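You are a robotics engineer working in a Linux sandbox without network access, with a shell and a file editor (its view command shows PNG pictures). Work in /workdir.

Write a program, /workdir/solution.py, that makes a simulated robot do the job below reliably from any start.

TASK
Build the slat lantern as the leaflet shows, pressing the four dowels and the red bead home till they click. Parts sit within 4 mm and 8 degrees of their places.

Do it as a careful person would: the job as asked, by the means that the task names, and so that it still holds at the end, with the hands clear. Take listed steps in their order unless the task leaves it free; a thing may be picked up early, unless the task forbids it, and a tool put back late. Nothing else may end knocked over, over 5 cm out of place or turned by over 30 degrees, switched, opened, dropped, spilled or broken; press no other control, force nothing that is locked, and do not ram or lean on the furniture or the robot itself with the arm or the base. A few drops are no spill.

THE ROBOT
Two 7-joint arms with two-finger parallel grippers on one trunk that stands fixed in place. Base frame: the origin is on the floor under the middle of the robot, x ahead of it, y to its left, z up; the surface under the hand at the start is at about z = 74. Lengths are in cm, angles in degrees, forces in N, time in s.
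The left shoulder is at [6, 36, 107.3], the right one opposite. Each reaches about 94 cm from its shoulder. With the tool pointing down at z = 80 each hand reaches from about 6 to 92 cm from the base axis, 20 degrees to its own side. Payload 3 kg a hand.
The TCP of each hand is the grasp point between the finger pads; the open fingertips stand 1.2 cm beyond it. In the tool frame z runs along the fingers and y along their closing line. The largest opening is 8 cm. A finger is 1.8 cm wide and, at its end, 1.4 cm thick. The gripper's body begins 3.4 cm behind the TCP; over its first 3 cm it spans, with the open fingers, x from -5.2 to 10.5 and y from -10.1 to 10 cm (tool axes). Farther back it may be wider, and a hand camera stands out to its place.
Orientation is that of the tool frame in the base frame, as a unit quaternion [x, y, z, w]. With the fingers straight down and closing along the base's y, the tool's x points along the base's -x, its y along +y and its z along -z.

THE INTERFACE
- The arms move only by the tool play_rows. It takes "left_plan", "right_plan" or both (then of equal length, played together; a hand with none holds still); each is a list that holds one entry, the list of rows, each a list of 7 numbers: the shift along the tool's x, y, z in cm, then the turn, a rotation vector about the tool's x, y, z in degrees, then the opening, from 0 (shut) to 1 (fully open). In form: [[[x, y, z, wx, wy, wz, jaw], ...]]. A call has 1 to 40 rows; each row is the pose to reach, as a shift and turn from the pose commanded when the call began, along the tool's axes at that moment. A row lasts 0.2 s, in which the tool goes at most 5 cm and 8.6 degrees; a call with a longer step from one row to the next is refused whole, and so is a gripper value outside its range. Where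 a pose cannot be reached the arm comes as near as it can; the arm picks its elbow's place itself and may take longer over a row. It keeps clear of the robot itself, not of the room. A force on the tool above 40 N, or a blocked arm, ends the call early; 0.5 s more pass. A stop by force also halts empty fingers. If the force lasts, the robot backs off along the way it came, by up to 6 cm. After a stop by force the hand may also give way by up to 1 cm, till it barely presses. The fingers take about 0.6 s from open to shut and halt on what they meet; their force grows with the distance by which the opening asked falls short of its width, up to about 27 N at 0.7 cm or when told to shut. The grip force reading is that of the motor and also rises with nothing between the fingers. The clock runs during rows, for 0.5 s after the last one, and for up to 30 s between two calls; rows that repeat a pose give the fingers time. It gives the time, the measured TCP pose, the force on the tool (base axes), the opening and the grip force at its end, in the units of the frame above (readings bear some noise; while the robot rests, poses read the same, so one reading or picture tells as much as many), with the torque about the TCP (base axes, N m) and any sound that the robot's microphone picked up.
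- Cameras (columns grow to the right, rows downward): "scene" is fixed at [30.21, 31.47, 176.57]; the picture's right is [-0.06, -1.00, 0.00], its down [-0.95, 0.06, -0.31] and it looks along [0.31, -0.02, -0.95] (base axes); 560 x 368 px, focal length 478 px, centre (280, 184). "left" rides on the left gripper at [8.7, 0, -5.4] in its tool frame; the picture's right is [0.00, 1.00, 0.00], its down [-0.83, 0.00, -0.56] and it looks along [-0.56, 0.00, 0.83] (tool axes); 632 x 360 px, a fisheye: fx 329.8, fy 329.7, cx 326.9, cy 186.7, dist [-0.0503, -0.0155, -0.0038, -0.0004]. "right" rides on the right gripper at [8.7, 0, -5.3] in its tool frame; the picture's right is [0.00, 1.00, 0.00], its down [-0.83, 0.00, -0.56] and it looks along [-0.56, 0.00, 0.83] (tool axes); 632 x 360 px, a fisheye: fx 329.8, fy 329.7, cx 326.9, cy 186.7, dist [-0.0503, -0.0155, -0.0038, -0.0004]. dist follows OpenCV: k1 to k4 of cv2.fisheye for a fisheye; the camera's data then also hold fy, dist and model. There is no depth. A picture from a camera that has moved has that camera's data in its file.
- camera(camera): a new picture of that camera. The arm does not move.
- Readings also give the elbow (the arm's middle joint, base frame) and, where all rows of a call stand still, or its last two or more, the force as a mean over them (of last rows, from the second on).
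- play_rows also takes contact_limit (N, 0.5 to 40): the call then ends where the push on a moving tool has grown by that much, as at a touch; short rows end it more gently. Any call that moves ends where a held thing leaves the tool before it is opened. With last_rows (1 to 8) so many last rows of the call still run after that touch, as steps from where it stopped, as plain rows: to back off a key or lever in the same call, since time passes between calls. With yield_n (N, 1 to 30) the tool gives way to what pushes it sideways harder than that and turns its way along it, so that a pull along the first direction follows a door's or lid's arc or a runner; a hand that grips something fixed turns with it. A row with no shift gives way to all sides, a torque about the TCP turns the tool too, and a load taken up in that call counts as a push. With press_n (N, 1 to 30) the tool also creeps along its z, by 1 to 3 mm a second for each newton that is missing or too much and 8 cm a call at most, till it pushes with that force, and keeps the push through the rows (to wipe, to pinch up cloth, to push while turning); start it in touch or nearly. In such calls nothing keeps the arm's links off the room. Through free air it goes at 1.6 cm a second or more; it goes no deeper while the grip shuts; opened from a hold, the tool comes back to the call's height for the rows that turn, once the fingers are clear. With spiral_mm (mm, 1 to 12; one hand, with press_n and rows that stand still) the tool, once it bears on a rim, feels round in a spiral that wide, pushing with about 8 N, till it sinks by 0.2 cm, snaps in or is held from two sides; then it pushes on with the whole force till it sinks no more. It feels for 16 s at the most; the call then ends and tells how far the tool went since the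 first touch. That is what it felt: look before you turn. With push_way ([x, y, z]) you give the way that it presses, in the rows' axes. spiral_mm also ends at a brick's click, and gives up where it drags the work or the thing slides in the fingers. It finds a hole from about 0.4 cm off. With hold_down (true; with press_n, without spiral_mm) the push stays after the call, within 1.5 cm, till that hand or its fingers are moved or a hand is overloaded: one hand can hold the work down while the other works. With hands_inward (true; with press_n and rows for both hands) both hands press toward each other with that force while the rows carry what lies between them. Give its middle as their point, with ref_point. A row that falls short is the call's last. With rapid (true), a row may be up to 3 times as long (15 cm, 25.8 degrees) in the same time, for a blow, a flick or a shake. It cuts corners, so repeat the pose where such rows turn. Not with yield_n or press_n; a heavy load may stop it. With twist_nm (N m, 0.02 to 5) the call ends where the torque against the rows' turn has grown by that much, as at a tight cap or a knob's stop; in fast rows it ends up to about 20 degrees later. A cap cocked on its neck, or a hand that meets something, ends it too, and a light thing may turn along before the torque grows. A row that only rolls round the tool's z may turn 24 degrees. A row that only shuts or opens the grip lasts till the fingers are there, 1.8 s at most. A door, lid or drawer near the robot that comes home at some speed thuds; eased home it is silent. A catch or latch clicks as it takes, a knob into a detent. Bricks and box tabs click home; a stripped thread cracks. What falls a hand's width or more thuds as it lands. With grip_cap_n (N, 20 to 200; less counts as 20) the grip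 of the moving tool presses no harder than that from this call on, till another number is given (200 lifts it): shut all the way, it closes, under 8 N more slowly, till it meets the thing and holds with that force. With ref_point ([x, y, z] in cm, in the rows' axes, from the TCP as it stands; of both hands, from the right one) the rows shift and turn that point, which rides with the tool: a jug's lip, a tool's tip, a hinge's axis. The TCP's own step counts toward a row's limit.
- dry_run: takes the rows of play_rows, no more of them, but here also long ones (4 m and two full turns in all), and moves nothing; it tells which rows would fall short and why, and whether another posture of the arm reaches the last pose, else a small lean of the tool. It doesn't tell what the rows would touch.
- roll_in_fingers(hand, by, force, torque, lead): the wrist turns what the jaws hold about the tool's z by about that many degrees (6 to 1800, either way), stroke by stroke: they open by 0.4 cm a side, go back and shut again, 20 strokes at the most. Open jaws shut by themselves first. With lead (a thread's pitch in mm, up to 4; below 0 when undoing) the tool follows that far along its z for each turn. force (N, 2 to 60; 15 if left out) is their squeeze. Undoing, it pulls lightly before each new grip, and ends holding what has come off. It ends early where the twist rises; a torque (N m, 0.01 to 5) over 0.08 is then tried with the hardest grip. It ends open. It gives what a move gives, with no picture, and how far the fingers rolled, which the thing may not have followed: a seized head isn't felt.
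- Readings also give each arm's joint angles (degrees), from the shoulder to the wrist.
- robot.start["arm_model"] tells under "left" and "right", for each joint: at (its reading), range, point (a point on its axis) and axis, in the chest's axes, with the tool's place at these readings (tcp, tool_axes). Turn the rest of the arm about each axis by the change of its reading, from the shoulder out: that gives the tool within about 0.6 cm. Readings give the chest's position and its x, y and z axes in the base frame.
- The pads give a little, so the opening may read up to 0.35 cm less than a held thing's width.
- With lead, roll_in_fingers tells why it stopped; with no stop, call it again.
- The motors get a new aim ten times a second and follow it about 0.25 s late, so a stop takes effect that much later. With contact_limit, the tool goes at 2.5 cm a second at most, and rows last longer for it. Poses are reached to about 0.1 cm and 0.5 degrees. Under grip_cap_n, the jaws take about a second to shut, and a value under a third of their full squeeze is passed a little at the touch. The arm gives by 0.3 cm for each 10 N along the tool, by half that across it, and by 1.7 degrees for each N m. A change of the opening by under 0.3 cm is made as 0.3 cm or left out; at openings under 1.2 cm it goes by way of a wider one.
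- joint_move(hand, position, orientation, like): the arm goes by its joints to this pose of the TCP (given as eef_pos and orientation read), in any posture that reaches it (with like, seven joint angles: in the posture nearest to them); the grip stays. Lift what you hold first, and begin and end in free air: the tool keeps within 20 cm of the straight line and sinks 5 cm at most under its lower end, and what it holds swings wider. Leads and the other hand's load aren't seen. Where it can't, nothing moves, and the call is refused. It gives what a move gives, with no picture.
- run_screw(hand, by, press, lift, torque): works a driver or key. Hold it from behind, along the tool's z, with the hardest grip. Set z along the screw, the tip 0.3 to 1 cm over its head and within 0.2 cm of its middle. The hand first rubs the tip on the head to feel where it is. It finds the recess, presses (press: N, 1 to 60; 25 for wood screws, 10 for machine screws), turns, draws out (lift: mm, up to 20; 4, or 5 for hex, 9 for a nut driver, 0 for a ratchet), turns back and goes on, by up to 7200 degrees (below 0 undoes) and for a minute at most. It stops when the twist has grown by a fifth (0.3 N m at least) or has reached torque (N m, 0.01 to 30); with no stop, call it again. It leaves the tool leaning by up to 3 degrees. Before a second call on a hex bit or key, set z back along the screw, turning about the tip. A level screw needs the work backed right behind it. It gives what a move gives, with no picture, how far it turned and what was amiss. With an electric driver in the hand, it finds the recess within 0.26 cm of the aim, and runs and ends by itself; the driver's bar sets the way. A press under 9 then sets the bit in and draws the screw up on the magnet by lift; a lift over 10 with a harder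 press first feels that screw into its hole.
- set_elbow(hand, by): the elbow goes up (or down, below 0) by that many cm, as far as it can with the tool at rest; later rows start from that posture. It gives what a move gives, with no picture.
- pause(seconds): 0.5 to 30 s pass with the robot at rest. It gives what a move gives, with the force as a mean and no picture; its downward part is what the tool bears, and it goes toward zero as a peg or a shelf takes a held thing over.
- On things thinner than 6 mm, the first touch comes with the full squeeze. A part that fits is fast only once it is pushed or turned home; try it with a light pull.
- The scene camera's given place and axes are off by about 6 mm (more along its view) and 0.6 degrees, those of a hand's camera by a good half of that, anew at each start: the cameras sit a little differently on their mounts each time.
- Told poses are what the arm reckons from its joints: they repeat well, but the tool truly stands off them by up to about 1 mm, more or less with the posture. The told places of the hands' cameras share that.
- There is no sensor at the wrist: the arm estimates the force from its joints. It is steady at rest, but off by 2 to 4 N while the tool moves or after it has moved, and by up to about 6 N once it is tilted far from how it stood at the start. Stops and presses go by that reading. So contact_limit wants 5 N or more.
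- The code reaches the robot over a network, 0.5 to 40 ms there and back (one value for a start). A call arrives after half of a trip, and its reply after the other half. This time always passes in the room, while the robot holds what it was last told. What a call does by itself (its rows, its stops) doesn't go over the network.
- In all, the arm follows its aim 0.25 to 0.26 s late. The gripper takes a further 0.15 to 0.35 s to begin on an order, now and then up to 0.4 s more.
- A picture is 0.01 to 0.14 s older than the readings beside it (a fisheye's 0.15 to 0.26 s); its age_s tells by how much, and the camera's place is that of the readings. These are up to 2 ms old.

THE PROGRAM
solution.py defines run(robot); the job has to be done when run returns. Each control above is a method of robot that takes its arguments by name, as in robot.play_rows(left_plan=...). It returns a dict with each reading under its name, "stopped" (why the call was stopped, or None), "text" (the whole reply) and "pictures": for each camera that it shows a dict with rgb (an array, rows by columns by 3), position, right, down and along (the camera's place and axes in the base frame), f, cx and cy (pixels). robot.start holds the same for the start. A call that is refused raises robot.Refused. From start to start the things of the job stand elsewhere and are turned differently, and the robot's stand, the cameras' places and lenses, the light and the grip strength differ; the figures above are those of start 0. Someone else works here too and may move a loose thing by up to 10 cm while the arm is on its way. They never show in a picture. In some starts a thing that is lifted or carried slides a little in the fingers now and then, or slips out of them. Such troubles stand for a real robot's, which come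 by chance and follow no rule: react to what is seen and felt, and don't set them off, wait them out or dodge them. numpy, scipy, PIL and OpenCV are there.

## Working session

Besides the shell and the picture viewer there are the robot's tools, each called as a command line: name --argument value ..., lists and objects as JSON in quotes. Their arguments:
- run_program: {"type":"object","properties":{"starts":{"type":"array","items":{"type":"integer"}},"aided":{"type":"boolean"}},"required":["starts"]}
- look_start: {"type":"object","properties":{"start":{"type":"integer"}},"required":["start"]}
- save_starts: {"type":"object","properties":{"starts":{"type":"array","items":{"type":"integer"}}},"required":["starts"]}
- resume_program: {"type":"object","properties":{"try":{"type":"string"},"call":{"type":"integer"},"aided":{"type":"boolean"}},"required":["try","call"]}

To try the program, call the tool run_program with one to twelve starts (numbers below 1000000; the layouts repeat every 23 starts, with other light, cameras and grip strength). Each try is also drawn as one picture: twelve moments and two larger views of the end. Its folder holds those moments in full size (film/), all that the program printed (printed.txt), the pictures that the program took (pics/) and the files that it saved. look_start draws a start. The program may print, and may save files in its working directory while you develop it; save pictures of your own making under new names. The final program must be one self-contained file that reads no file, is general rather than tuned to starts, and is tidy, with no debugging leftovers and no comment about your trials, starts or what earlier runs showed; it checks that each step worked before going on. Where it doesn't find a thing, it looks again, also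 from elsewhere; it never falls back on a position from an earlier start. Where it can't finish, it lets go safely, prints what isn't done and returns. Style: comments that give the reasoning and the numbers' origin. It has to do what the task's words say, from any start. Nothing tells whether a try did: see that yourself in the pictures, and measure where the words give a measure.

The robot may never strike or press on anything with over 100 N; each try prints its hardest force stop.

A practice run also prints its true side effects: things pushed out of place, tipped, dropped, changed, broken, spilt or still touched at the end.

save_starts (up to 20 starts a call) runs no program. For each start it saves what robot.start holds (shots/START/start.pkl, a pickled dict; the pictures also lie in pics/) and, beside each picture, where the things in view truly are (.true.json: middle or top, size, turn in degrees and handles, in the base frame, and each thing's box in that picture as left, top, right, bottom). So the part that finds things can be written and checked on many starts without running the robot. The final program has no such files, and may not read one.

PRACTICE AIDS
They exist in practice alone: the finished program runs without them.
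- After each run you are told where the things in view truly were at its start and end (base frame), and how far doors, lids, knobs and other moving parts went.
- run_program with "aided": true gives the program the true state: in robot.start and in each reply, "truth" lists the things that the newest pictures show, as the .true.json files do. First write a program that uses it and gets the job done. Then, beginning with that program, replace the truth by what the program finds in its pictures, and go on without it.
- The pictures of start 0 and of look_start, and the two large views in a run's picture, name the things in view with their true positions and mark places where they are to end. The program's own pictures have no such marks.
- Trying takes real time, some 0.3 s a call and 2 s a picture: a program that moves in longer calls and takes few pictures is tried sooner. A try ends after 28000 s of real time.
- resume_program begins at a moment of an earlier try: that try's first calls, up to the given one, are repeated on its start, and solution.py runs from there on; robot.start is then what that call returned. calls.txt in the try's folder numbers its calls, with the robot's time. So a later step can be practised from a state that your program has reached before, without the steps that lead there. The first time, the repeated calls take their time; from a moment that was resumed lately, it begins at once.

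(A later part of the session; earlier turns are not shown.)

```bash
cd /workdir && wc -l dev/parts/*.py && cat dev/parts/10_head.py dev/parts/20_shapes.py
```

```text
   146 dev/parts/10_head.py
   261 dev/parts/20_shapes.py
   257 dev/parts/30_vision.py
   219 dev/parts/40_arms.py
   187 dev/parts/50_finding.py
   294 dev/parts/60_bench.py
   179 dev/parts/70_grips.py
   185 dev/parts/75_plan.py
   135 dev/parts/80_hands.py
   213 dev/parts/85_seating.py
   105 dev/parts/90_job.py
  2181 total
"""Builds the slat lantern of the leaflet.

The order is the leaflet's: tea light, shade, four dowels, five crosswise pairs of slats (red,
orange, yellow, green, blue), roof, bead. The left hand builds; the right hand fetches what lies
beyond the left one's reach and lends its camera for a second view.

Every part has a model of its shape. The models are fitted to the edges in the hands' pictures,
which gives the places of the parts on the table, in the fingers and on the lantern, and also the
small errors of the cameras' mounts. The same models, with those of the arms and the room, tell
which grips and ways are free.

Lengths are in cm, angles in degrees, forces in N; places are in the robot's base frame.
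"""
import copy
import itertools
import re
from collections import Counter, namedtuple
from functools import cached_property, lru_cache

import cv2
import numpy as np
from scipy import ndimage
from scipy.spatial.transform import Rotation

# ---------------------------------------------------------------------------------------------
# Measures. The table's height is given; the parts were measured in calibrated close-ups.
# ---------------------------------------------------------------------------------------------
TABLE = 74.0
BASE_SIDE, BASE_HIGH = 12.8, 2.4
RING_RADIUS, RING_HIGH = 2.5, 0.55
HOLE = 4.3  # the holes of base, slats and roof lie this far from the middle, along each side
SLAT_LONG, SLAT_WIDE, SLAT_HIGH = 11.2, 1.8, 1.5
DOWEL_RADIUS, DOWEL_LONG = 0.4, 10.2
DOWEL_SUNK = 1.45  # how deep a dowel that is home stands in the base
RACK_LONG, RACK_WIDE, RACK_HIGH = 15.2, 2.9, 2.35
RACK_PITCH, RACK_FLOOR = 4.0, 0.4
LIGHT_RADIUS, LIGHT_HIGH, FLAME_TOP = 1.88, 1.8, 3.5
SHADE_RADIUS, SHADE_HIGH = 2.9, 6.6
ROOF_SIDE, ROOF_HIGH = 11.2, 0.4
KNOB_RADIUS, KNOB_TOP, PIN_RADIUS, PIN_TOP = 1.2, 2.6, 0.25, 3.6
BEAD_RADIUS, BEAD_HIGH = 1.0, 2.1
LAYERS = ("red", "orange", "yellow", "green", "blue")

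UP = np.array([0.0, 0.0, 1.0])
DOWN = np.diag([-1.0, 1.0, -1.0])  # the tool with its fingers down, its camera toward the robot


class Trouble(Exception):
    """A step that has not worked."""


def turn(axis, degrees):
    """The rotation matrix about "x", "y" or "z"."""
    c, s = np.cos(np.radians(degrees)), np.sin(np.radians(degrees))
    return np.array({"x": [[1, 0, 0], [0, c, -s], [0, s, c]],
                     "y": [[c, 0, s], [0, 1, 0], [-s, 0, c]],
                     "z": [[c, -s, 0], [s, c, 0], [0, 0, 1]]}[axis])


def from_vector(degrees):
    return cv2.Rodrigues(np.radians(np.asarray(degrees, float)))[0]


def to_vector(rot):
    return Rotation.from_matrix(rot).as_rotvec(degrees=True)


def norm(v):
    return np.sqrt(np.einsum("...i,...i", v, v))


def cross(a, b):
    return a[..., [1, 2, 0]] * b[..., [2, 0, 1]] - a[..., [2, 0, 1]] * b[..., [1, 2, 0]]


def unit(v):
    return v / (norm(v)[..., None] + 1e-12)


def wrap(degrees, period=360.0):
    return (degrees + period / 2) % period - period / 2


def heading(v):
    return np.degrees(np.arctan2(v[1], v[0]))


def angle_between(a, b):
    return np.degrees(np.arccos(np.clip(np.dot(unit(a), unit(b)), -1, 1)))


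class Pose:
    """A place and an orientation. a @ b is the pose b, given in the frame of a."""

    def __init__(self, pos=(0, 0, 0), rot=np.eye(3)):
        self.pos, self.rot = np.array(pos, float), np.array(rot, float)

    def __matmul__(self, other):
        return Pose(self.pos + self.rot @ other.pos, self.rot @ other.rot)

    def inverse(self):
        return Pose(-self.rot.T @ self.pos, self.rot.T)

    def outward(self, points):
        return np.asarray(points, float) @ self.rot.T + self.pos

    def inward(self, points):
        return (np.asarray(points, float) - self.pos) @ self.rot

    def shifted(self, by):
        return Pose(self.pos + by, self.rot)

    def lifted(self, by):
        return self.shifted(UP * by)

    def close_to(self, other):
        return norm(self.pos - other.pos) < 0.4 and norm(to_vector(self.rot.T @ other.rot)) < 2

    @property
    def yaw(self):
        return heading(self.rot[:, 0])

    @property
    def tilt(self):
        return angle_between(self.rot[:, 2], UP)


def standing(x, y, yaw=0.0, z=TABLE):
    return Pose([x, y, z], turn("z", yaw))


def tool(pos, yaw=0.0, pitch=0.0):
    """A pose of the tool. A pitch about its closing line lowers the camera and tilts its view up."""
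    return Pose(pos, turn("z", yaw) @ turn("y", -pitch) @ DOWN)


def frame(pos, z, x):
    """The pose with this z axis whose x axis lies toward x."""
    z = unit(z)
    x = unit(x - z * np.dot(x, z))
    return Pose(pos, np.array([x, cross(z, x), z]).T)


def swing(a, b):
    """The shortest turn, as a rotation vector, that takes the direction a to the direction b."""
    return unit(cross(a, b)) * angle_between(a, b)
# ---------------------------------------------------------------------------------------------
# Shapes: every thing is a few convex solids
# ---------------------------------------------------------------------------------------------
def box_corners(low, high):
    return np.array(list(itertools.product(*zip(low, high))), float)


class Box:
    """A block between two corners. With a colour, its outline is looked for in pictures."""

    def __init__(self, low, high, colour=None):
        self.low, self.high = np.array(low, float), np.array(high, float)
        self.colour = colour
        self.corners = box_corners(low, high)

    def distance(self, points):
        over = np.maximum(self.low - points, points - self.high)
        return norm(np.maximum(over, 0)) + np.minimum(over.max(-1), 0)

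    def crossing(self, eye, ways):
        """The stretch, as shares of each way from the eye, that lies within the solid."""
        ways = np.where(np.abs(ways) < 1e-9, 1e-9, ways)
        a, b = (self.low - eye) / ways, (self.high - eye) / ways
        return np.minimum(a, b).max(-1), np.maximum(a, b).min(-1)

    def ticks(self):
        """Marks along each axis, 0.5 cm apart, or wider on a large solid."""
        step = max(0.5, norm(self.high - self.low) / 22)
        return [np.linspace(a, b, int(np.ceil((b - a) / step)) + 1)
                for a, b in zip(self.low, self.high)]

    @cached_property
    def skin(self):
        points = np.stack(np.meshgrid(*self.ticks()), -1).reshape(-1, 3)
        return points[self.distance(points) > -1e-6]


class Round(Box):
    """A convex body turned about z, from (height, radius) pairs; for distances, a cylinder."""

    def __init__(self, profile, colour=None):
        heights, radii = np.array(profile, float).T
        self.colour, self.radius = colour, radii.max()
        self.low = np.array([-self.radius, -self.radius, heights.min()])
        self.high = np.array([self.radius, self.radius, heights.max()])
        self.corners = np.vstack([circle(r, 48) + UP * z for z, r in profile])

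    def distance(self, points):
        over = np.stack([norm(points[..., :2]) - self.radius,
                         np.maximum(self.low[2] - points[..., 2], points[..., 2] - self.high[2])], -1)
        return norm(np.maximum(over, 0)) + np.minimum(over.max(-1), 0)

    def crossing(self, eye, ways):
        enter, leave = Box.crossing(self, eye, ways)
        a, b = (ways[:, :2] ** 2).sum(1) + 1e-12, ways[:, :2] @ eye[:2]
        square = b * b - a * (eye[:2] @ eye[:2] - self.radius ** 2)
        root = np.sqrt(np.maximum(square, 0))
        return np.maximum(enter, (-b - root) / a), np.minimum(leave, (-b + root) / a)

    @cached_property
    def skin(self):
        across, _, heights = self.ticks()
        return np.vstack([circle(self.radius, 3 * len(across)) + UP * z for z in heights])


def circle(radius, count):
    a = np.arange(count) * 2 * np.pi / count
    return np.stack([radius * np.cos(a), radius * np.sin(a), 0 * a], 1)


def block(long, wide, high, colour=None):
    return Box([-long / 2, -wide / 2, 0], [long / 2, wide / 2, high], colour)


def post(radius, low, high, colour=None):
    return Round([(low, radius), (high, radius)], colour)


# The solids of each kind of thing, about the middle of its foot. Dowel and bead have eased ends.
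BEAD_FOOT = [(0, 0.58), (0.05, 0.79), (0.2, 0.94), (0.4, BEAD_RADIUS)]
SOLIDS = {
    "base": [block(BASE_SIDE, BASE_SIDE, BASE_HIGH, "brown"),
             post(RING_RADIUS, BASE_HIGH, BASE_HIGH + RING_HIGH)],
    "tea light": [post(LIGHT_RADIUS, 0, LIGHT_HIGH),
                  post(LIGHT_RADIUS, LIGHT_HIGH - 0.01, LIGHT_HIGH, "white"),
                  post(0.35, LIGHT_HIGH, FLAME_TOP)],
    "shade": [post(SHADE_RADIUS, 0, SHADE_HIGH, "tint")],
    "rack": [block(RACK_LONG, RACK_WIDE, RACK_HIGH, "wood")],
    "dowel": [Round([(0, 0.3), (0.1, DOWEL_RADIUS), (DOWEL_LONG - 0.1, DOWEL_RADIUS),
                     (DOWEL_LONG, 0.3)], "wood")],
    "roof": [block(ROOF_SIDE, ROOF_SIDE, ROOF_HIGH, "wood"),
             post(KNOB_RADIUS, ROOF_HIGH, KNOB_TOP), post(PIN_RADIUS, KNOB_TOP, PIN_TOP)],
    "bead": [Round(BEAD_FOOT + [(1.65, BEAD_RADIUS), (1.87, 0.93), (2.03, 0.72), (BEAD_HIGH, 0.45)], "red")],
    "hole": [post(0.41, -0.19, -0.18, "black")],  # in the base, under its chamfer
    **{colour + " slat": [block(SLAT_LONG, SLAT_WIDE, SLAT_HIGH, colour)] for colour in LAYERS},
}


class Thing:
    """A part or a piece of the room, where it is believed to be."""

    def __init__(self, name, pose, solids=None):
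        self.name, self.pose = name, pose
        self.solids = SOLIDS[name] if solids is None else solids
        self.low = np.min([s.low for s in self.solids], 0)
        self.high = np.max([s.high for s in self.solids], 0)
        self.bounds = np.vstack([box_corners(s.low, s.high) for s in self.solids])
        self.centre, self.kind = (self.low + self.high) / 2, name.split()[-1]

    @property
    def is_round(self):
        return isinstance(self.solids[0], Round)

    @property
    def stands(self):
        """Whether it stands on the table as it should."""
        return self.pose.tilt < 0.5 and abs(self.pose.pos[2] - TABLE) < 0.05

    def at(self, pose):
        twin = copy.copy(self)
        twin.pose = pose
        return twin

    @property
    def middle(self):
        return self.pose.outward(self.centre)

    def rolled(self, degrees):
        """The turn about its own x axis, through its middle."""
        return Pose(self.centre, turn("x", degrees)) @ Pose(-self.centre)

    def corners(self):
        return self.pose.outward(np.vstack([s.corners for s in self.solids]))

    def skin(self):
        """Points on the surface."""
        return self.pose.outward(np.vstack([s.skin for s in self.solids]))

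    def distance(self, points):
        own = self.pose.inward(points)
        return np.min([s.distance(own) for s in self.solids], 0)

    def hides(self, eye, points, depth=0.25):
        """Which points lie at least depth behind the thing's surface, seen from the eye."""
        eye, hidden = self.pose.inward(eye), np.zeros(len(points), bool)
        ways = self.pose.inward(points) - eye
        for solid in self.solids:
            enter, leave = solid.crossing(eye, ways)
            hidden |= (np.minimum(leave, 1) - np.maximum(enter, 0)) * norm(ways) > depth
        return hidden


def turns_of(thing):
    """The turns about its axis that leave a thing looking the same."""
    step = 15 if thing.is_round else 90 if thing.kind in ("roof", "base") else 180
    return [Pose(rot=turn("z", yaw)) for yaw in range(0, 360, step)]


class Seated(Thing):
    """A part that sits on another thing, at a place in that one's frame, and moves with it."""

    def __init__(self, name, holder, place):
        self.holder, self.home = holder, True  # a push fit is not home till it has clicked
        super().__init__(name, holder.pose @ place)

    @property
    def pose(self):
        return self.holder.pose @ self.place

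    @pose.setter
    def pose(self, pose):
        self.place = self.holder.pose.inverse() @ pose


# The hand in the tool frame, from the given measures and from its outline as the other hand's
# camera sees it: body, the small box on its back, camera, camera's stalk, wrist, wrist's knob.
TIP = 1.2  # the fingertips stand this far beyond the TCP
HAND = Thing("hand", Pose(), [
    Box([-2.1, -10.15, -12.5], [2.1, 10.1, -3.4]), Box([-5.3, -1.8, -8.2], [-2, 1.8, -4.4]),
    Box([7.2, -1.7, -8.4], [11.1, 1.7, -4.9]), Box([2, -0.7, -10], [7.5, 0.7, -7]),
    post(4.5, -29, -9.5), Box([-3, 0, -15.5], [3, 9.2, -11])])


@lru_cache(maxsize=256)
def fingers(width, fat=0.0):
    """Both fingers at an opening: the pad's end, the slanting part and the thick root."""
    solids = []
    for half, inner, outer, back, front in ((0.9, 0.0, 1.4, -1.0, TIP), (1.0, 0.5, 2.1, -1.8, -0.9),
                                            (1.1, 0.7, 2.7, -3.5, -1.6)):
        for side in (1, -1):
            ys = sorted((side * (width / 2 + inner - fat), side * (width / 2 + outer + fat)))
            solids.append(Box([-half - fat, ys[0], back], [half + fat, ys[1], front + fat]))
    return Thing("fingers", Pose(), solids)


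LEAFLET_WIDE, LEAFLET_HIGH, LEAFLET_LEAN = 42.6, 30.3, 27.0  # an A3 board on a folded stand
TABLE_DEEP = 50.0
OWN_WIDE = 74.1  # farther than this from the table's left edge lies another kit, which is left alone
WALL_GAP = 3.15  # between the table's left edge and the wall


def leaflet(foot):
    half = LEAFLET_WIDE / 2
    return Thing("leaflet", foot @ Pose(rot=turn("y", LEAFLET_LEAN)),
                 [Box([0, -half, 0], [2, half, LEAFLET_HIGH])])


class Room:
    """All that is not a part, from the table's near left corner and the middle of the leaflet's foot."""

    def __init__(self, corner, foot):
        def piece(name, origin, low, high):
            return Thing(name, origin, [Box(low, high)])

        self.corner, self.foot, self.leaflet = corner, foot, leaflet(foot)
        half = LEAFLET_WIDE / 2
        self.table = piece("table", corner, [-0.5, -200, -10], [100, 0.5, 0])
        self.furniture = [
            self.table, self.leaflet, leaflet(corner @ Pose([31.2, -102.5, 0])),
            piece("stand", foot, [1, -half, 0], [19, half, 2]),
            piece("stand", foot, [6, -half, 0], [19, half, 11]),
            piece("stand", foot, [12, -half, 0], [19, half, 22]),
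            piece("wall", corner, [-120, WALL_GAP, -80], [100, 50, 150]),
            piece("wall", corner, [TABLE_DEEP + 1, -200, -80], [100, 50, 150]),
            piece("door frame", corner, [-2.2, WALL_GAP - 1.8, -80], [3.5, WALL_GAP, 150]),
            piece("door handle", corner, [-22, WALL_GAP - 7, 25.5], [-7, WALL_GAP, 30]),
            piece("other kit", corner, [4, -79, 0], [15.5, -OWN_WIDE, 3.3]),
            piece("other kit", corner, [18.5, -79, 0], [28.7, -OWN_WIDE, 5]),
            piece("other kit", corner, [2.5, -92, 0], [31, -82, 5]),
            piece("other kit", corner, [2.5, -140, 0], [31, -92, 10])]

    def on_table(self, points, inset=0.0):
        """Which points lie over the part of the table that belongs to this job."""
        own, behind = self.corner.inward(points), self.foot.inward(points)
        return ((own[..., 0] > inset) & (own[..., 0] < TABLE_DEEP - inset)
                & (own[..., 1] < -inset) & (own[..., 1] > inset - OWN_WIDE)
                & ((behind[..., 0] < -inset) | (np.abs(behind[..., 1]) > LEAFLET_WIDE / 2 + inset)))


class Space:
    """What a hand has to keep clear of: loose things as points, large ones as solids."""

    def __init__(self, loose, large):
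        self.things = [*loose, *large]
        self.skins = [t.skin() for t in loose]
        self.axes = np.array([t.pose.rot for t in self.things])
        shifts = np.array([t.pose.pos @ t.pose.rot for t in self.things])
        self.low, self.high = shifts + [t.low for t in self.things], shifts + [t.high for t in self.things]

    def touched(self, body, margin):
        """The things that a body comes nearer to than margin."""
        spread = body.pose.outward(body.bounds) @ self.axes
        near = ((spread.min(1) < self.high + margin) & (spread.max(1) > self.low - margin)).all(1)
        found = set()
        for i in np.flatnonzero(near):
            solid, points = (body, self.skins[i]) if i < len(self.skins) else (self.things[i], body.skin())
            own = solid.pose.inward(points)
            points = points[((own > solid.low - margin) & (own < solid.high + margin)).all(1)]
            if len(points) and solid.distance(points).min() < margin:
                found.add(self.things[i])
        return found
```

```bash
cd /workdir && cat dev/parts/30_vision.py
```

```text
# ---------------------------------------------------------------------------------------------
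# Pictures
# ---------------------------------------------------------------------------------------------
# Hue (degrees) and saturation of each material once the table has been balanced to grey. The
# ranges are wide enough for shaded sides and for highlights, where the red channel clips.
COLOURS = {"red": ((-20, 10), (0.42, 2)), "orange": ((12, 37), (0.59, 2)),
           "yellow": ((38, 70), (0.54, 2)), "green": ((105, 165), (0.28, 2)),
           "glass": ((90, 165), (0.17, 2)), "blue": ((205, 250), (0.24, 2)),
           "brown": ((7, 28), (0.22, 0.66)), "wood": ((25, 100), (0.13, 0.64)),
           "dull": ((-999, 999), (-1, 0.25))}


class Camera:
    """What is learnt about a hand's camera: its mount's error and its colour cast."""

    def __init__(self, grey=None):
        self.mount = np.zeros(6)  # a shift and a turn, in the camera's own axes
        self.grey = grey


def sample(image, pixels):
    """The image's values at pixels of any shape (..., 2); zero outside."""
    flat = np.asarray(pixels, np.float32).reshape(-1, 2)
    padded = np.vstack([flat, np.zeros((-len(flat) % 512, 2), np.float32)]).reshape(-1, 512, 2)
    values = cv2.remap(image, padded, None, cv2.INTER_LINEAR).reshape(-1, *image.shape[2:])
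    return values[:len(flat)].reshape(*np.shape(pixels)[:-1], *image.shape[2:])


class View:
    """A picture of a hand's fisheye camera. hands are the grippers, which may hide things."""

    def __init__(self, picture, camera, hands=()):
        self.camera, self.hands = camera, list(hands)
        self.rgb = cv2.GaussianBlur(picture["rgb"].astype(np.float32), (0, 0), 0.6)
        axes = np.array([picture["right"], picture["down"], picture["along"]], float).T
        self.told = Pose(picture["position"], Rotation.from_matrix(axes).as_matrix())
        self.focal = np.array([picture["f"], picture["fy"]])
        self.centre = np.array([picture["cx"], picture["cy"]])
        self.lens = np.array(picture["dist"], float)
        self.maps = {}
        if camera.grey is None:
            camera.grey = self.table_colour()

    @property
    def pose(self):
        mount = self.camera.mount
        return self.told @ Pose(mount[:3], from_vector(mount[3:]))

    def detach(self):
        """Gives the view a camera of its own, whose mount may be fitted to this one picture."""
        self.told, self.camera = self.pose, Camera(self.camera.grey)
        return self

    def project(self, points):
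        """The pixels of points, by OpenCV's fisheye model; far outside for those behind."""
        own = self.pose.inward(points)
        off = norm(own[..., :2]) + 1e-9
        angle = np.arctan2(off, own[..., 2])
        bent = np.where(angle < 1.3, angle * np.polyval([*self.lens[::-1], 1], angle ** 2), 9.0)
        return self.centre + self.focal * own[..., :2] * (bent / off)[..., None]

    def shows(self, points, things=(), border=3):
        """Which points lie in the picture (within the lens' bright circle) and are not hidden."""
        pixels, eye = self.project(points), self.pose.pos
        size = np.array(self.rgb.shape[1::-1])
        seen = ((pixels > border) & (pixels < size - 1 - border)).all(-1)
        seen &= norm((pixels - self.centre) / self.focal) < 0.93
        for thing in [*self.hands, *things]:
            if seen.any():
                seen[seen] = ~thing.hides(eye, points[seen])
        return seen

    def table_colour(self):
        """The colour of the table, which fills most of a picture taken from high above it."""
        spots = np.mgrid[-14:15, -20:21, 0:1].reshape(3, -1).T.astype(float)
        ahead = self.told.rot[:, 2]
        spots += self.told.pos + ahead * (TABLE - self.told.pos[2]) / ahead[2]
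        colours = sample(self.rgb, self.project(spots[self.shows(spots)]))
        bright = colours.max(1)
        colours = colours[(colours.min(1) > 0.64 * bright) & (bright < 250) & (bright > 60)]
        return np.median(colours / colours[:, 1:2], 0).astype(np.float32)

    def colour(self, name):
        """How well each pixel has a colour, from 0 to 1. White, black and the glass's tint go by contrast."""
        if "hsv" not in self.maps:
            self.maps["hsv"] = cv2.cvtColor(self.rgb / self.camera.grey / 255, cv2.COLOR_RGB2HSV)
        if name not in self.maps:
            hue, strength, value = cv2.split(self.maps["hsv"])
            if name == "white":
                self.maps[name] = 4 * np.log(self.rgb[..., 1:].mean(-1) + 10)
            elif name == "black":
                self.maps[name] = -np.log(self.rgb.mean(-1) + 10)
            elif name == "tint":
                self.maps[name] = 3.5 * np.log((self.rgb[..., 1] + 10) / (self.rgb[..., 0] + 10))
            else:
                (h0, h1), (s0, s1) = COLOURS[name]
                hue = np.where(hue > 300, hue - 360, hue)
                self.maps[name] = (np.clip(np.minimum(hue - h0, h1 - hue) / 4 + 0.5, 0, 1)
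                                   * np.clip(np.minimum(strength - s0, s1 - strength) / 0.08 + 0.5, 0, 1)
                                   * np.clip(value / 0.04 - 0.5, 0, 1)).astype(np.float32)
        return self.maps[name]


# ---------------------------------------------------------------------------------------------
# Fitting a model to the edges in pictures
# ---------------------------------------------------------------------------------------------
def outline(solid, pose, view, spacing=5.0):
    """Points on a solid's outline, in its own frame, and the outline's outward normals in the picture."""
    eye = pose.inward(view.pose.pos)
    rays = unit(solid.corners - eye)
    ahead = unit(rays.mean(0))
    across = unit(cross(ahead, np.eye(3)[np.argmin(np.abs(ahead))]))
    flat = rays @ np.array([across, cross(ahead, across)]).T / np.maximum(rays @ ahead, 0.02)[:, None]
    ring = solid.corners[cv2.convexHull((flat * 1000).astype(np.float32), returnPoints=False)[:, 0]]
    ring = np.vstack([ring, ring[:1]])
    rays = unit(ring - eye)
    run = np.r_[0, np.cumsum(norm(np.diff(rays, axis=0)))] * view.focal[0]
    count = int(np.clip(run[-1] / spacing, 40, 160))
    marks = (np.arange(count) + 0.5) * run[-1] / count
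    points, before, after = (np.stack([np.interp(marks + d, run, ring[:, i]) for i in range(3)], 1)
                             for d in (0, -1.5, 1.5))
    here, back, forth = (view.project(pose.outward(p)) for p in (points, before, after))
    along = unit(forth - back)
    normals = np.stack([along[:, 1], -along[:, 0]], 1)
    inward = view.project(pose.outward(points + 0.01 * ((solid.low + solid.high) / 2 - points))) - here
    normals *= -np.sign((normals * inward).sum(1))[:, None]
    straight = (unit(forth - here) * unit(here - back)).sum(1) > 0.9  # corners are blurred away
    return points[straight], normals[straight]


class Edges:
    """Where a thing's outline is found in one view, within reach (cm) of where it is expected."""

    def __init__(self, thing, view, reach, others=()):
        self.thing, self.view = thing, view
        found = [self.search(s, reach, others) for s in thing.solids if s.colour]
        self.expected = sum(f[0] for f in found)
        self.points, self.normals, self.pixels = (np.vstack([f[i] for f in found]) for i in (1, 2, 3))

    def search(self, solid, reach, others):
        view, pose = self.view, self.thing.pose
        points, normals = outline(solid, pose, view)
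        own = [s for s in self.thing.solids if s is not solid and s.low[2] >= solid.high[2] - 1e-6]
        hiding = [t for t in others if t is not self.thing and (self.thing.kind, t.kind) != ("hole", "base")]
        seen = view.shows(pose.outward(points), hiding + ([Thing("rest", pose, own)] if own else []))
        points, normals = points[seen], normals[seen]
        if len(points) == 0:
            return 0, points, normals, normals
        places = pose.outward(points)
        pixels = view.project(places)
        span = np.clip(reach * view.focal[0] / norm(places - view.pose.pos), 2.0, 40.0)
        steps = np.arange(-np.ceil(span.max()) - 4, np.ceil(span.max()) + 4.1, 0.5)
        lines = pixels[:, None] + steps[:, None] * normals[:, None]
        # First the step from the thing's colour to another one, the nearest of equal ones.
        step = np.r_[np.ones(5), np.zeros(3), -np.ones(5)] / 5
        fall = ndimage.correlate1d(sample(view.colour(solid.colour), lines), step, axis=1, mode="nearest")
        fall *= fall >= ndimage.maximum_filter1d(fall, 7, axis=1)
        near = np.abs(steps) / span[:, None]
        best = np.argmax(np.where(near <= 1, np.minimum(fall, 1) * (1 - 0.35 * near), -1), 1)
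        rows = np.arange(len(points))
        good = fall[rows, best] > 0.35
        # Then, to a fraction of a pixel, the steepest change of the picture itself next to it.
        side = np.stack([normals[:, 1], -normals[:, 0]], 1)[:, None]
        rgb = sum(sample(view.rgb, lines + k * side) for k in (-1, 0, 1))
        slope = norm(ndimage.gaussian_filter1d(rgb, 1.3, axis=1, order=1))
        peak = np.argmax(np.where(np.abs(steps - steps[best][:, None]) <= 2.0, slope, -1), 1)
        a, b, c = (slope[rows, peak + k] for k in (-1, 0, 1))
        good &= (b >= a) & (b >= c)
        offset = steps[peak] + 0.25 * np.clip((a - c) / np.minimum(a - 2 * b + c, -1e-6), -1, 1)
        pixels = pixels + offset[:, None] * normals
        return len(points), points[good], normals[good], pixels[good]

    def errors(self):
        """How far, in pixels, the model's outline lies outside the edges found."""
        model = self.view.project(self.thing.pose.outward(self.points))
        return ((model - self.pixels) * self.normals).sum(1)


# How far a pose may be off, for its shifts and its turns about the thing's own axes (0: fixed).
ON_TABLE = (3, 3, 0, 0, 0, 30)
ROUND = (3, 3, 0, 0, 0, 0)
FALLEN = (0.5, 0.5, 0.5, 5, 5, 5)
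MOUNT = (0.3, 0.3, 0.5, 0.35, 0.35, 0.35)  # the given errors of a camera's mount


def adjust(edges, freedom, cameras=(), start=None):
    """Moves things (and cameras' mounts) so that the models' outlines lie on the edges.

    freedom gives for each thing how far it may be off the pose in start. Edges count as good to
    half a pixel, and those far off count little.
    """
    things = list(freedom)
    start = start or {t: t.pose for t in things}
    scales = np.array([freedom[t] for t in things] + [MOUNT] * len(cameras), float).reshape(-1, 6)
    free = scales > 0
    now = np.zeros(scales.shape)
    for i, thing in enumerate(things):
        pivot = Pose(thing.centre)
        change = (start[thing] @ pivot).inverse() @ thing.pose @ pivot
        now[i] = np.r_[change.pos, to_vector(change.rot)]
    for i, camera in enumerate(cameras):
        now[len(things) + i] = camera.mount

    def errors(x):
        now[free] = x * scales[free]
        for thing, row in zip(things, now):
            thing.pose = (start[thing] @ Pose(thing.centre + row[:3], from_vector(row[3:]))
                          @ Pose(-thing.centre))
        for camera, row in zip(cameras, now[len(things):]):
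            camera.mount = row.copy()
        return np.concatenate([e.errors() for e in edges]) / 0.5

    x = now[free] / scales[free]
    for _ in range(3):  # Gauss-Newton steps, each with its weights found by iteration
        off, step = errors(x), np.zeros(len(x))
        slopes = np.array([errors(x + d) - off for d in 0.001 * np.eye(len(x))]) / 0.001
        for _ in range(12):
            # Edges count fully up to the typical error, so that a model that is far off is drawn in.
            left = off + step @ slopes
            soft = max(1.5, np.percentile(np.abs(left), 60)) if len(left) else 1.5
            weighted = slopes / (1 + (left / soft) ** 2)
            step = np.linalg.solve(weighted @ slopes.T + np.eye(len(x)), -weighted @ off - x)
        x = x + step
        if np.abs(step @ slopes).max(initial=0) < 1:
            break
    errors(x)


FOUND = 0.45  # a true fit gives an agreement of 0.7 and more


def enough(thing):
    """The agreement from which a thing counts as found; the glass's edges are faint."""
    return 0.3 if thing.kind == "shade" else FOUND


def agreement(edges):
    """The share of the expected outline that was found within 1.5 pixels (or 0.6 mm, close up)."""
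    hits = 0
    for e in edges:
        near = e.view.focal[0] * 0.06 / norm(e.thing.pose.outward(e.points) - e.view.pose.pos)
        hits += (np.abs(e.errors()) < np.maximum(near, 1.5)).sum()
    return hits / max(sum(e.expected for e in edges), 12)


def fit(thing, views, freedom, others=(), reaches=(0.8, 0.4, 0.2), riders=(), cameras=()):
    """Fits a thing, with what rides on it, to views, searching ever closer; gives the agreement."""
    def edges(reach):
        return [Edges(t, view, reach, others) for t in (thing, *riders) for view in views]

    start = {thing: thing.pose}
    for reach in reaches:
        found = edges(reach)
        if sum(len(e.points) for e in found) < 8:
            return 0.0
        adjust(found, {thing: freedom}, cameras, start)
    return agreement(edges(0.2))
```

```bash
cd /workdir && cat dev/parts/40_arms.py
```

```text
# ---------------------------------------------------------------------------------------------
# The arms
# ---------------------------------------------------------------------------------------------
# From the arm's model: the wrist joint lies 20.7 behind the TCP and 8.8 off the tool's axis, on
# the shoulder's side. Upper arm and forearm span 71.9 when straight; at 71 the elbow still bends
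# by 18 degrees.
WRIST_BACK, WRIST_OFF = 20.7, 8.8
UPPER_ARM, FOREARM, STRETCH = 32.66, 39.28, 71.0
# The last joint goes from -209 to 119. Near its ends the arm swings its elbow out, toward the wall.
ROLL_MIDDLE, ROLL_PLAY = -45.0, 150.0
LEAST_STEEP = np.cos(np.radians(50))  # leaning farther, the wrist nears the end of its bend and flips
# With the third joint near 90 degrees and the upper arm upright, the elbow flips out to the side.
TWIST_EASY, TWIST_MOST = 25.0, 50.0
ROW_TURN = 7.5  # of the 8.6 degrees that a row may turn


class Linkage:
    """An arm's joints, from its given model, in order to tell beforehand where its elbow will go."""

    def __init__(self, start, side):
        model = start["arm_model"][side]
        chest = Pose(start["chest position"], np.array(start["chest axes"]).T)
        self.zero, self.limits = np.array(model["at"]), np.array(model["range"])
        self.points, self.axes = chest.outward(model["point"]), unit(np.array(model["axis"]) @ chest.rot.T)
        self.tool = chest @ Pose(model["tcp"], np.array(model["tool_axes"]).T)

    def chain(self, joints):
        """The tool's pose, and a point and the direction of each joint's axis."""
        link, points, axes = Pose(), [], []
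        for point, axis, angle in zip(self.points, self.axes, joints - self.zero):
            points.append(link.outward(point))
            axes.append(link.rot @ axis)
            rot = from_vector(axis * angle)
            link = link @ Pose(point - rot @ point, rot)
        return link @ self.tool, np.array(points), np.array(axes)

    def rates(self, joints):
        """The tool's pose, and how it shifts and turns for a degree of each joint."""
        pose, points, axes = self.chain(joints)
        return pose, np.vstack([np.radians(cross(axes, pose.pos - points)).T, axes.T])

    def follow(self, joints, pose):
        """The joints after a step to a pose near by.

        The robot takes the least change of the joints that gets it there, so that its elbow swings
        out by up to 10 cm as the hand turns; this tells the elbow's place to about 0.3 cm.
        """
        now, rates = self.rates(joints)
        return joints + np.linalg.pinv(rates) @ np.r_[pose.pos - now.pos, to_vector(pose.rot @ now.rot.T)]

    def swings(self, joints, sense):
        """Postures, 8 degrees apart, as the elbow swings one way round while the tool stays put."""
        pose, rates = self.rates(joints)
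        last = sense * np.linalg.svd(rates)[2][-1]
        for _ in range(12):
            idle = np.linalg.svd(self.rates(joints)[1])[2][-1]
            last = idle * np.sign(idle @ last)
            joints = self.follow(self.follow(joints + 8 * last, pose), pose)
            yield joints

    def allows(self, joints):
        return ((joints > self.limits[:, 0] + 3) & (joints < self.limits[:, 1] - 3)).all()


class Arm:
    """One arm: its readings, its shape and its moves.

    load is what it holds, in the tool frame, and source is that thing as it stood before.
    """

    def __init__(self, robot, side):
        self.robot, self.side = robot, side
        self.sign = 1 if side == "left" else -1
        self.shoulder = np.array([6.0, 36.0 * self.sign, 107.3])
        # Its rest is out of the other hand's way and, on the left, clear of the wall and the door.
        self.rest = tool([52, 34 if side == "left" else -42, TABLE + 29])
        self.camera, self.jaw, self.clicked = Camera(), 1.0, False
        self.load = self.source = None
        # The wrist's housing stands out by 12.5 toward the other arm and by 5.8 on the outer side.
        # The forearm joins it on the inner side and fills out toward the elbow.
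        inner, outer = -12.5 * self.sign, 5.8 * self.sign
        self.wrist_shape = Thing("wrist", Pose(), [post(5.4, *sorted((inner, outer)))])
        self.forearm_shape = Thing("forearm", Pose(), [
            Box([-5.5, min(inner, edge), start], [5.5, max(inner, edge), end])
            for edge, start, end in ((0, 3, 11), (outer / 2, 11, 17), (outer, 17, 28))])
        # The elbow's housing stands out by 13 on the outer side; it is given 2.5 to spare.
        self.elbow_shape = Thing("elbow", Pose(), [post(7, *sorted((0, 15.5 * self.sign)))])
        self.linkage = Linkage(robot.start, side)
        self.note(robot.start)

    def note(self, reply):
        def reading(name):
            return np.array(reply[f"{self.side}_{name}"], float)

        self.pose = Pose(reading("eef_pos"), Rotation.from_quat(reading("orientation")).as_matrix())
        self.width, self.force = float(reading("width")), reading("wrist_force")
        self.joints = reading("joint angles")
        self.elbow = reading("elbow")  # DEV
        self.clicked |= bool(re.search(r"heard:.*(snap|click)", reply["text"]))
        self.text = reply["text"]  # DEV

    # --- geometry ---
    def roll(self, pose):
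        """The last joint's angle at a pose, from the middle of its range."""
        return wrap(self.sign * heading(pose.inward(self.shoulder)) - ROLL_MIDDLE)

    def spare(self, pose):
        """How much farther the arm could stretch than it has to."""
        x, y, z = pose.inward(self.shoulder)
        return STRETCH - np.hypot(np.hypot(x, y) - WRIST_OFF, z + WRIST_BACK)

    def reaches(self, pose):
        return self.spare(pose) >= 0 and abs(self.roll(pose)) <= ROLL_PLAY and -pose.rot[2, 2] > LEAST_STEEP

    def drawn_in(self, pose):
        """The pose, shifted toward the shoulder as far as it takes to reach it."""
        while self.spare(pose) < 0:
            pose = pose.shifted(0.5 * unit((self.shoulder - pose.pos) * [1, 1, 0]))
        return pose

    def usual_posture(self, pose):
        """Wrist and elbow at a pose, with the elbow up, and turned inward if the hand is far out."""
        toward = self.shoulder - [0, 15 * self.sign * (pose.pos[1] * self.sign > 40), 0]
        wrist = frame(pose.outward([0, 0, -WRIST_BACK]), pose.rot[:, 2], toward - pose.pos).outward([WRIST_OFF, 0, 0])
        span = norm(self.shoulder - wrist)
        rise = np.arccos(min((FOREARM ** 2 + span ** 2 - UPPER_ARM ** 2) / (2 * FOREARM * span), 1))
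        return wrist, frame(wrist, toward - wrist, UP).outward(FOREARM * np.array([np.sin(rise), 0, np.cos(rise)]))

    def limbs(self, pose, joints=None):
        """Wrist and forearm at a pose; where the joints are known, the elbow as well."""
        if joints is None:
            (wrist, elbow), known = self.usual_posture(pose), []
        else:
            _, points, axes = self.linkage.chain(joints)
            wrist, elbow = points[5], points[3]
            hinge = axes[3] * np.sign(self.linkage.axes[3, 1])
            known = [self.elbow_shape.at(frame(elbow, hinge, UP))]
        across = cross(pose.rot[:, 2], wrist - pose.pos)
        return [self.wrist_shape.at(frame(wrist, across, pose.rot[:, 2])),
                self.forearm_shape.at(frame(wrist, elbow - wrist, cross(across, elbow - wrist))), *known]

    def body(self):
        """The whole arm as it stands."""
        return [self.finger_pair(fat=0.3), HAND.at(self.pose), *self.limbs(self.pose, self.joints)]

    def finger_pair(self, pose=None, width=None, fat=0.0):
        width = self.width if width is None else width
        return fingers(round(width, 1), fat).at(pose or self.pose)

    def carried(self, pose=None):
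        return self.load.at((pose or self.pose) @ self.load.pose)

    def line(self, start, goal, pace):
        """Poses from start to goal, pace apart, with half steps at both ends.

        The turn about the vertical goes the way round that the last joint allows.
        """
        leans = [swing(-UP, p.rot[:, 2]) for p in (start, goal)]
        yaws = []
        for pose, lean in zip((start, goal), leans):
            middle = heading(pose.pos - self.shoulder) + self.sign * ROLL_MIDDLE
            yaws.append(middle + wrap(heading((from_vector(-lean) @ pose.rot @ DOWN)[:, 0]) - middle))
        turned = abs(yaws[1] - yaws[0]) + norm(leans[1] - leans[0])
        count = int(np.ceil(max(norm(goal.pos - start.pos) / pace, turned / ROW_TURN, 1)))
        shares = [*((np.arange(count) + 0.5) / count), 1.0]
        return [Pose(start.pos + s * (goal.pos - start.pos),
                     from_vector(leans[0] + s * (leans[1] - leans[0]))
                     @ turn("z", yaws[0] + s * (yaws[1] - yaws[0])) @ DOWN) for s in shares]

    # --- moves ---
    def play(self, poses, **options):
        """Goes through poses; gives the reason of a stop, or None.

        Rows are reckoned from the measured pose: in free air it is the commanded one, and after a
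        stop or a press it is all that is known.
        """
        while poses:
            back, rows = self.pose.inverse(), []
            for pose in poses[:40]:
                step = back @ pose
                rows.append([*map(float, step.pos), *map(float, to_vector(step.rot)), self.jaw])
                if norm(rows[-1][3:6]) > 165:  # a rotation vector flips over at 180 degrees
                    break
            poses = poses[len(rows):]
            try:
                reply = self.robot.play_rows(**{self.side + "_plan": [rows]}, **options)
            except self.robot.Refused as refusal:
                raise Trouble(f"a move of the {self.side} hand was refused ({refusal})") from None
            self.note(reply)
            if reply["stopped"]:
                return reply["stopped"]
        return None

    def move(self, *goals, pace=3.5, settle=0, **options):
        """Goes along straight lines; settle is a number of rows to stand still for at the end."""
        poses = [self.pose]
        for goal in goals:
            poses += self.line(poses[-1], goal, pace)
        return self.play(poses[1:] + poses[-1:] * settle, **options)

    def take_posture(self, joints):
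        """Swings the elbow round while the hand stays where it is; gives the reason of a failure, or None."""
        try:
            reply = self.robot.joint_move(
                hand=self.side, position=self.pose.pos.tolist(), like=joints.tolist(),
                orientation=Rotation.from_matrix(self.pose.rot).as_quat().tolist())
        except self.robot.Refused as refusal:
            return str(refusal)
        self.note(reply)
        trace("posture", self.joints, self.joints - joints, self.elbow)  # DEV
        return reply["stopped"] or ("the elbow hasn't come round" if abs(self.joints - joints).max() > 6 else None)

    def set_fingers(self, width, **options):
        """Opens to a width; 0 shuts them."""
        self.jaw = float(np.clip(width / 8, 0, 1))
        self.play([self.pose] * 3, **options)

    def picture(self):
        return self.robot.camera(camera=self.side)["pictures"][self.side]
```

```bash
cd /workdir && cat dev/parts/50_finding.py
```

```text
# ---------------------------------------------------------------------------------------------
# Finding things
# ---------------------------------------------------------------------------------------------
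def find_leaflet(views):
    """The middle of the leaflet's foot: where its border is brightest against its surroundings."""
    def border(inset):
        half, up = LEAFLET_WIDE / 2 - inset, np.linspace(2, 14, 9)
        sides = [np.stack([0 * up, 0 * up + y, up], 1) for y in (-half, half)]
        foot = [[0, y, inset] for y in np.linspace(-19, 19, 18)]
        return leaflet(Pose()).pose.outward(np.vstack([*sides, foot]))

    def contrast(feet, inset):
        total, count = 0, 0
        for view in views:
            inner, outer = (feet[:, None] + border(d) for d in (inset, -inset))
            seen = (view.shows(inner.reshape(-1, 3)) & view.shows(outer.reshape(-1, 3))).reshape(len(feet), -1)
            white = view.colour("white")
            rise = sample(white, view.project(inner)) - sample(white, view.project(outer))
            total, count = total + (np.clip(rise, -1, 1) * seen).sum(1), count + seen.sum(1)
        return total / np.maximum(count, 24)

    # The first search covers all places from which the parts in front of it could be reached.
    best = np.array([82.0, 16.0, TABLE])
    for long, wide, step in ((14, 24, 0.7), (1, 1, 0.1)):
        feet = best + np.mgrid[-long:long:step, -wide:wide:step, 0:1].reshape(3, -1).T
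        scores = contrast(feet, max(step, 0.3))
        best = feet[np.argmax(scores)]
    return Pose(best) if scores.max() > 0.3 else None


def find_room(views):
    """The room, from the leaflet and from the two edges of the table that lie near it."""
    foot = find_leaflet(views)
    if foot is None:
        return None

    def edge(lines, across):
        """The line along which the brightness steps most steadily, away from coloured things."""
        steps = 0
        for view in views:
            sides = [view.project(lines + d * np.array(across)) for d in (-0.25, 0.25, -0.9, 0.9)]
            white = [sample(view.colour("white"), side) for side in sides]
            step = white[0] - white[1] - (white[2] - white[3]) * 0.25 / 0.9  # less a shadow's even slope
            step *= np.min([sample(view.colour("dull"), side) for side in sides], 0)
            step *= view.shows(lines.reshape(-1, 3), [leaflet(foot)], 8).reshape(step.shape)
            steps = steps + np.abs(np.clip(step, -0.1, 0.1).mean(1)) + np.abs(np.median(step, 1))
        return lines[np.argmax(steps), 0]

    side = foot.outward(np.mgrid[-26:16:0.5, 28:44:0.1, 0:1].transpose(2, 1, 3, 0)[:, :, 0])
    front = foot.outward(np.mgrid[-38:-25:0.1, -15:25:0.5, 0:1].transpose(1, 2, 3, 0)[:, :, 0])
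    return Room(standing(edge(front, [1, 0, 0])[0], edge(side, [0, 1, 0])[1]), foot)


# How each kind is sought from above: its colour, the height at which it is cut, and the length
# and width of that cut (no width: a disc). Of the shade, which is clear, only the rim is sure to show.
LOOKS = {"base": ("brown", BASE_HIGH, BASE_SIDE, BASE_SIDE),
         "roof": ("wood", ROOF_HIGH, ROOF_SIDE, ROOF_SIDE),
         "rack": ("wood", RACK_HIGH, RACK_LONG, RACK_WIDE),
         "shade": ("glass", SHADE_HIGH, 2 * SHADE_RADIUS, None),
         **{c + " slat": (c, SLAT_HIGH, SLAT_LONG, SLAT_WIDE) for c in LAYERS},
         "tea light": ("white", LIGHT_HIGH, 2 * LIGHT_RADIUS, None),
         "bead": ("red", SLAT_HIGH, 2 * BEAD_RADIUS, None)}
CELL = 1 / 3


def stencil(long, wide, yaw, hollow):
    """A filter that gives the mean within a shape less the mean over a band around it."""
    half = int((np.hypot(long, wide or 0) / 2 + 1.5) / CELL)
    points = np.mgrid[-half:half + 1, -half:half + 1, 0:1].transpose(1, 2, 3, 0)[:, :, 0] * CELL
    shape = block(long, wide, 99) if wide else post(long / 2, 0, 99)
    out = shape.distance(points @ turn("z", yaw) + 50 * UP)
    inside, band = np.clip(0.5 - out / CELL, 0, 1), (out > 0.35) & (out < 1.2)
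    inside *= (out > -0.35) | (not hollow)
    return (inside / inside.sum() - band / band.sum()).astype(np.float32)


class Overview:
    """The table as seen from above, put together from several views."""

    def __init__(self, views, room):
        self.views, self.room, self.cuts = views, room, {}
        cells = np.mgrid[-3:TABLE_DEEP + 2:CELL, -OWN_WIDE - 3:3:CELL, 0:1]
        self.grid = room.corner.outward(cells.transpose(1, 2, 3, 0)[:, :, 0])

    def sheet(self, colour, height):
        """The colour's map on a level plane; near and steep views count most."""
        if height not in self.cuts:
            points, cut = self.grid.reshape(-1, 3) + height * UP, []
            for view in self.views:
                ray = view.pose.pos - points
                weight = view.shows(points, [self.room.leaflet]) * (ray[:, 2] / norm(ray) ** 2) ** 2
                cut.append((view.project(points), weight))
            self.cuts[height] = cut
        total = sum(weight * sample(view.colour(colour), pixels)
                    for view, (pixels, weight) in zip(self.views, self.cuts[height]))
        weights = sum(weight for _, weight in self.cuts[height])
        sheet = np.where(weights > 0, total / (weights + 1e-12), np.median(total / (weights + 1e-12)))
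        return sheet.reshape(self.grid.shape[:2]).astype(np.float32)

    def guesses(self, name, known, rise=0.0):
        """Likely poses of a kind of thing that stands at some rise, the best first, away from known things."""
        colour, height, long, wide = LOOKS[name]
        sheet = self.sheet(colour, rise + height)
        yaws = np.arange(0, 90 if wide == long else 180, 5) if wide else [0]
        scores = np.array([cv2.filter2D(sheet, -1, stencil(long, wide, yaw, name == "shade"))
                           for yaw in yaws])
        score = scores.max(0) * self.room.on_table(self.grid, 0.3)
        for thing in known:
            score[thing.distance(self.grid + 0.2 * UP) < 0.5] = 0
        for _ in range(6):
            cell = np.unravel_index(np.argmax(score), score.shape)
            if score[cell] < 0.22:
                return
            guess = Thing(name, standing(*self.grid[cell][:2], yaws[np.argmax(scores[:, cell[0], cell[1]])]))
            yield guess.at(guess.pose.lifted(rise))
            score[guess.distance(self.grid + 0.2 * UP) < 0.8] = 0


def best_views(thing, views, others, count=5):
    """The nearest views that show much of a thing."""
    def shown(view):
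        return view.shows(thing.skin()[::7], [t for t in others if t is not thing]).mean() > 0.45

    return sorted(filter(shown, views), key=lambda v: norm(v.pose.pos - thing.middle))[:count]


def freedom_of(thing):
    """How a thing can be out of place."""
    return FALLEN if not thing.stands else ROUND if thing.is_round else ON_TABLE


def has_flame(light, views):
    """Tells the tea light from other bright spots."""
    flame = light.pose.outward([[0, 0, z] for z in (2.1, 2.4, 2.7)])
    return np.mean([sample(v.colour("dull"), v.project(flame)).mean() for v in views]) < 0.5


def find(names, views, room, known=(), count=5):
    """Seeks one thing for each of the names and fits it to count views; gives those found."""
    overview, found = Overview(views, room), []
    for name in (n for n in LOOKS if n in names):
        wanted = names.count(name)
        for guess in overview.guesses(name, [*known, *found]):
            others = [*known, *found, room.leaflet]
            seen_in = best_views(guess, views, others, count)
            if not seen_in or fit(guess, seen_in, freedom_of(guess), others, (1.0, 0.5, 0.3)) < enough(guess):
                continue
            if any(t.distance(guess.middle) < 0.3 for t in [*known, *found]):
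                continue
            if name == "tea light" and not has_flame(guess, seen_in):
                continue
            found.append(guess)
            wanted -= 1
            if not wanted:
                break
    return found


def find_anyhow(name, views, room, known):
    return next(iter(find([name], views, room, known)), None)


def is_mark(name):
    """Things with long, sharp edges serve as marks for the calibration."""
    return name.split()[-1] in ("base", "roof", "slat")


def calibrate(views, things):
    """Fits the cameras' mounts, together with the marks, to views from several sides."""
    marks = [t for t in things if is_mark(t.name)]
    cameras = list({id(v.camera): v.camera for v in views}.values())
    for reach in (0.8, 0.4, 0.25):
        edges = [Edges(t, v, reach, things) for t in marks for v in views
                 if norm(t.middle - v.pose.pos) < 38]
        adjust(edges, {t: ON_TABLE for t in marks}, cameras)


def along_grain(base, views, others):
    """The base's pose with its x axis along the grain, where the brightness varies least."""
    spots = np.mgrid[-5.6:5.7:0.4, -5.6:5.7:0.4, 0:1].transpose(1, 2, 3, 0)[:, :, 0]
    bare = (norm(spots) > RING_RADIUS + 0.7) & (np.abs(np.abs(spots[..., :2]) - HOLE).max(-1) > 0.9)
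    points, streaks = base.pose.outward(spots + UP * BASE_HIGH), np.zeros(2)
    for view in best_views(base, views, others, 3):
        seen = bare & view.shows(points.reshape(-1, 3), [t for t in others if t is not base]).reshape(bare.shape)
        white = np.where(seen, sample(view.colour("white"), view.project(points)), np.nan)
        streaks += [np.nanmedian(np.abs(w[4:] - 2 * w[2:-2] + w[:-4])) for w in (white, white.T)]
    return base.pose @ Pose(rot=turn("z", 90 * np.argmin(streaks)))
```

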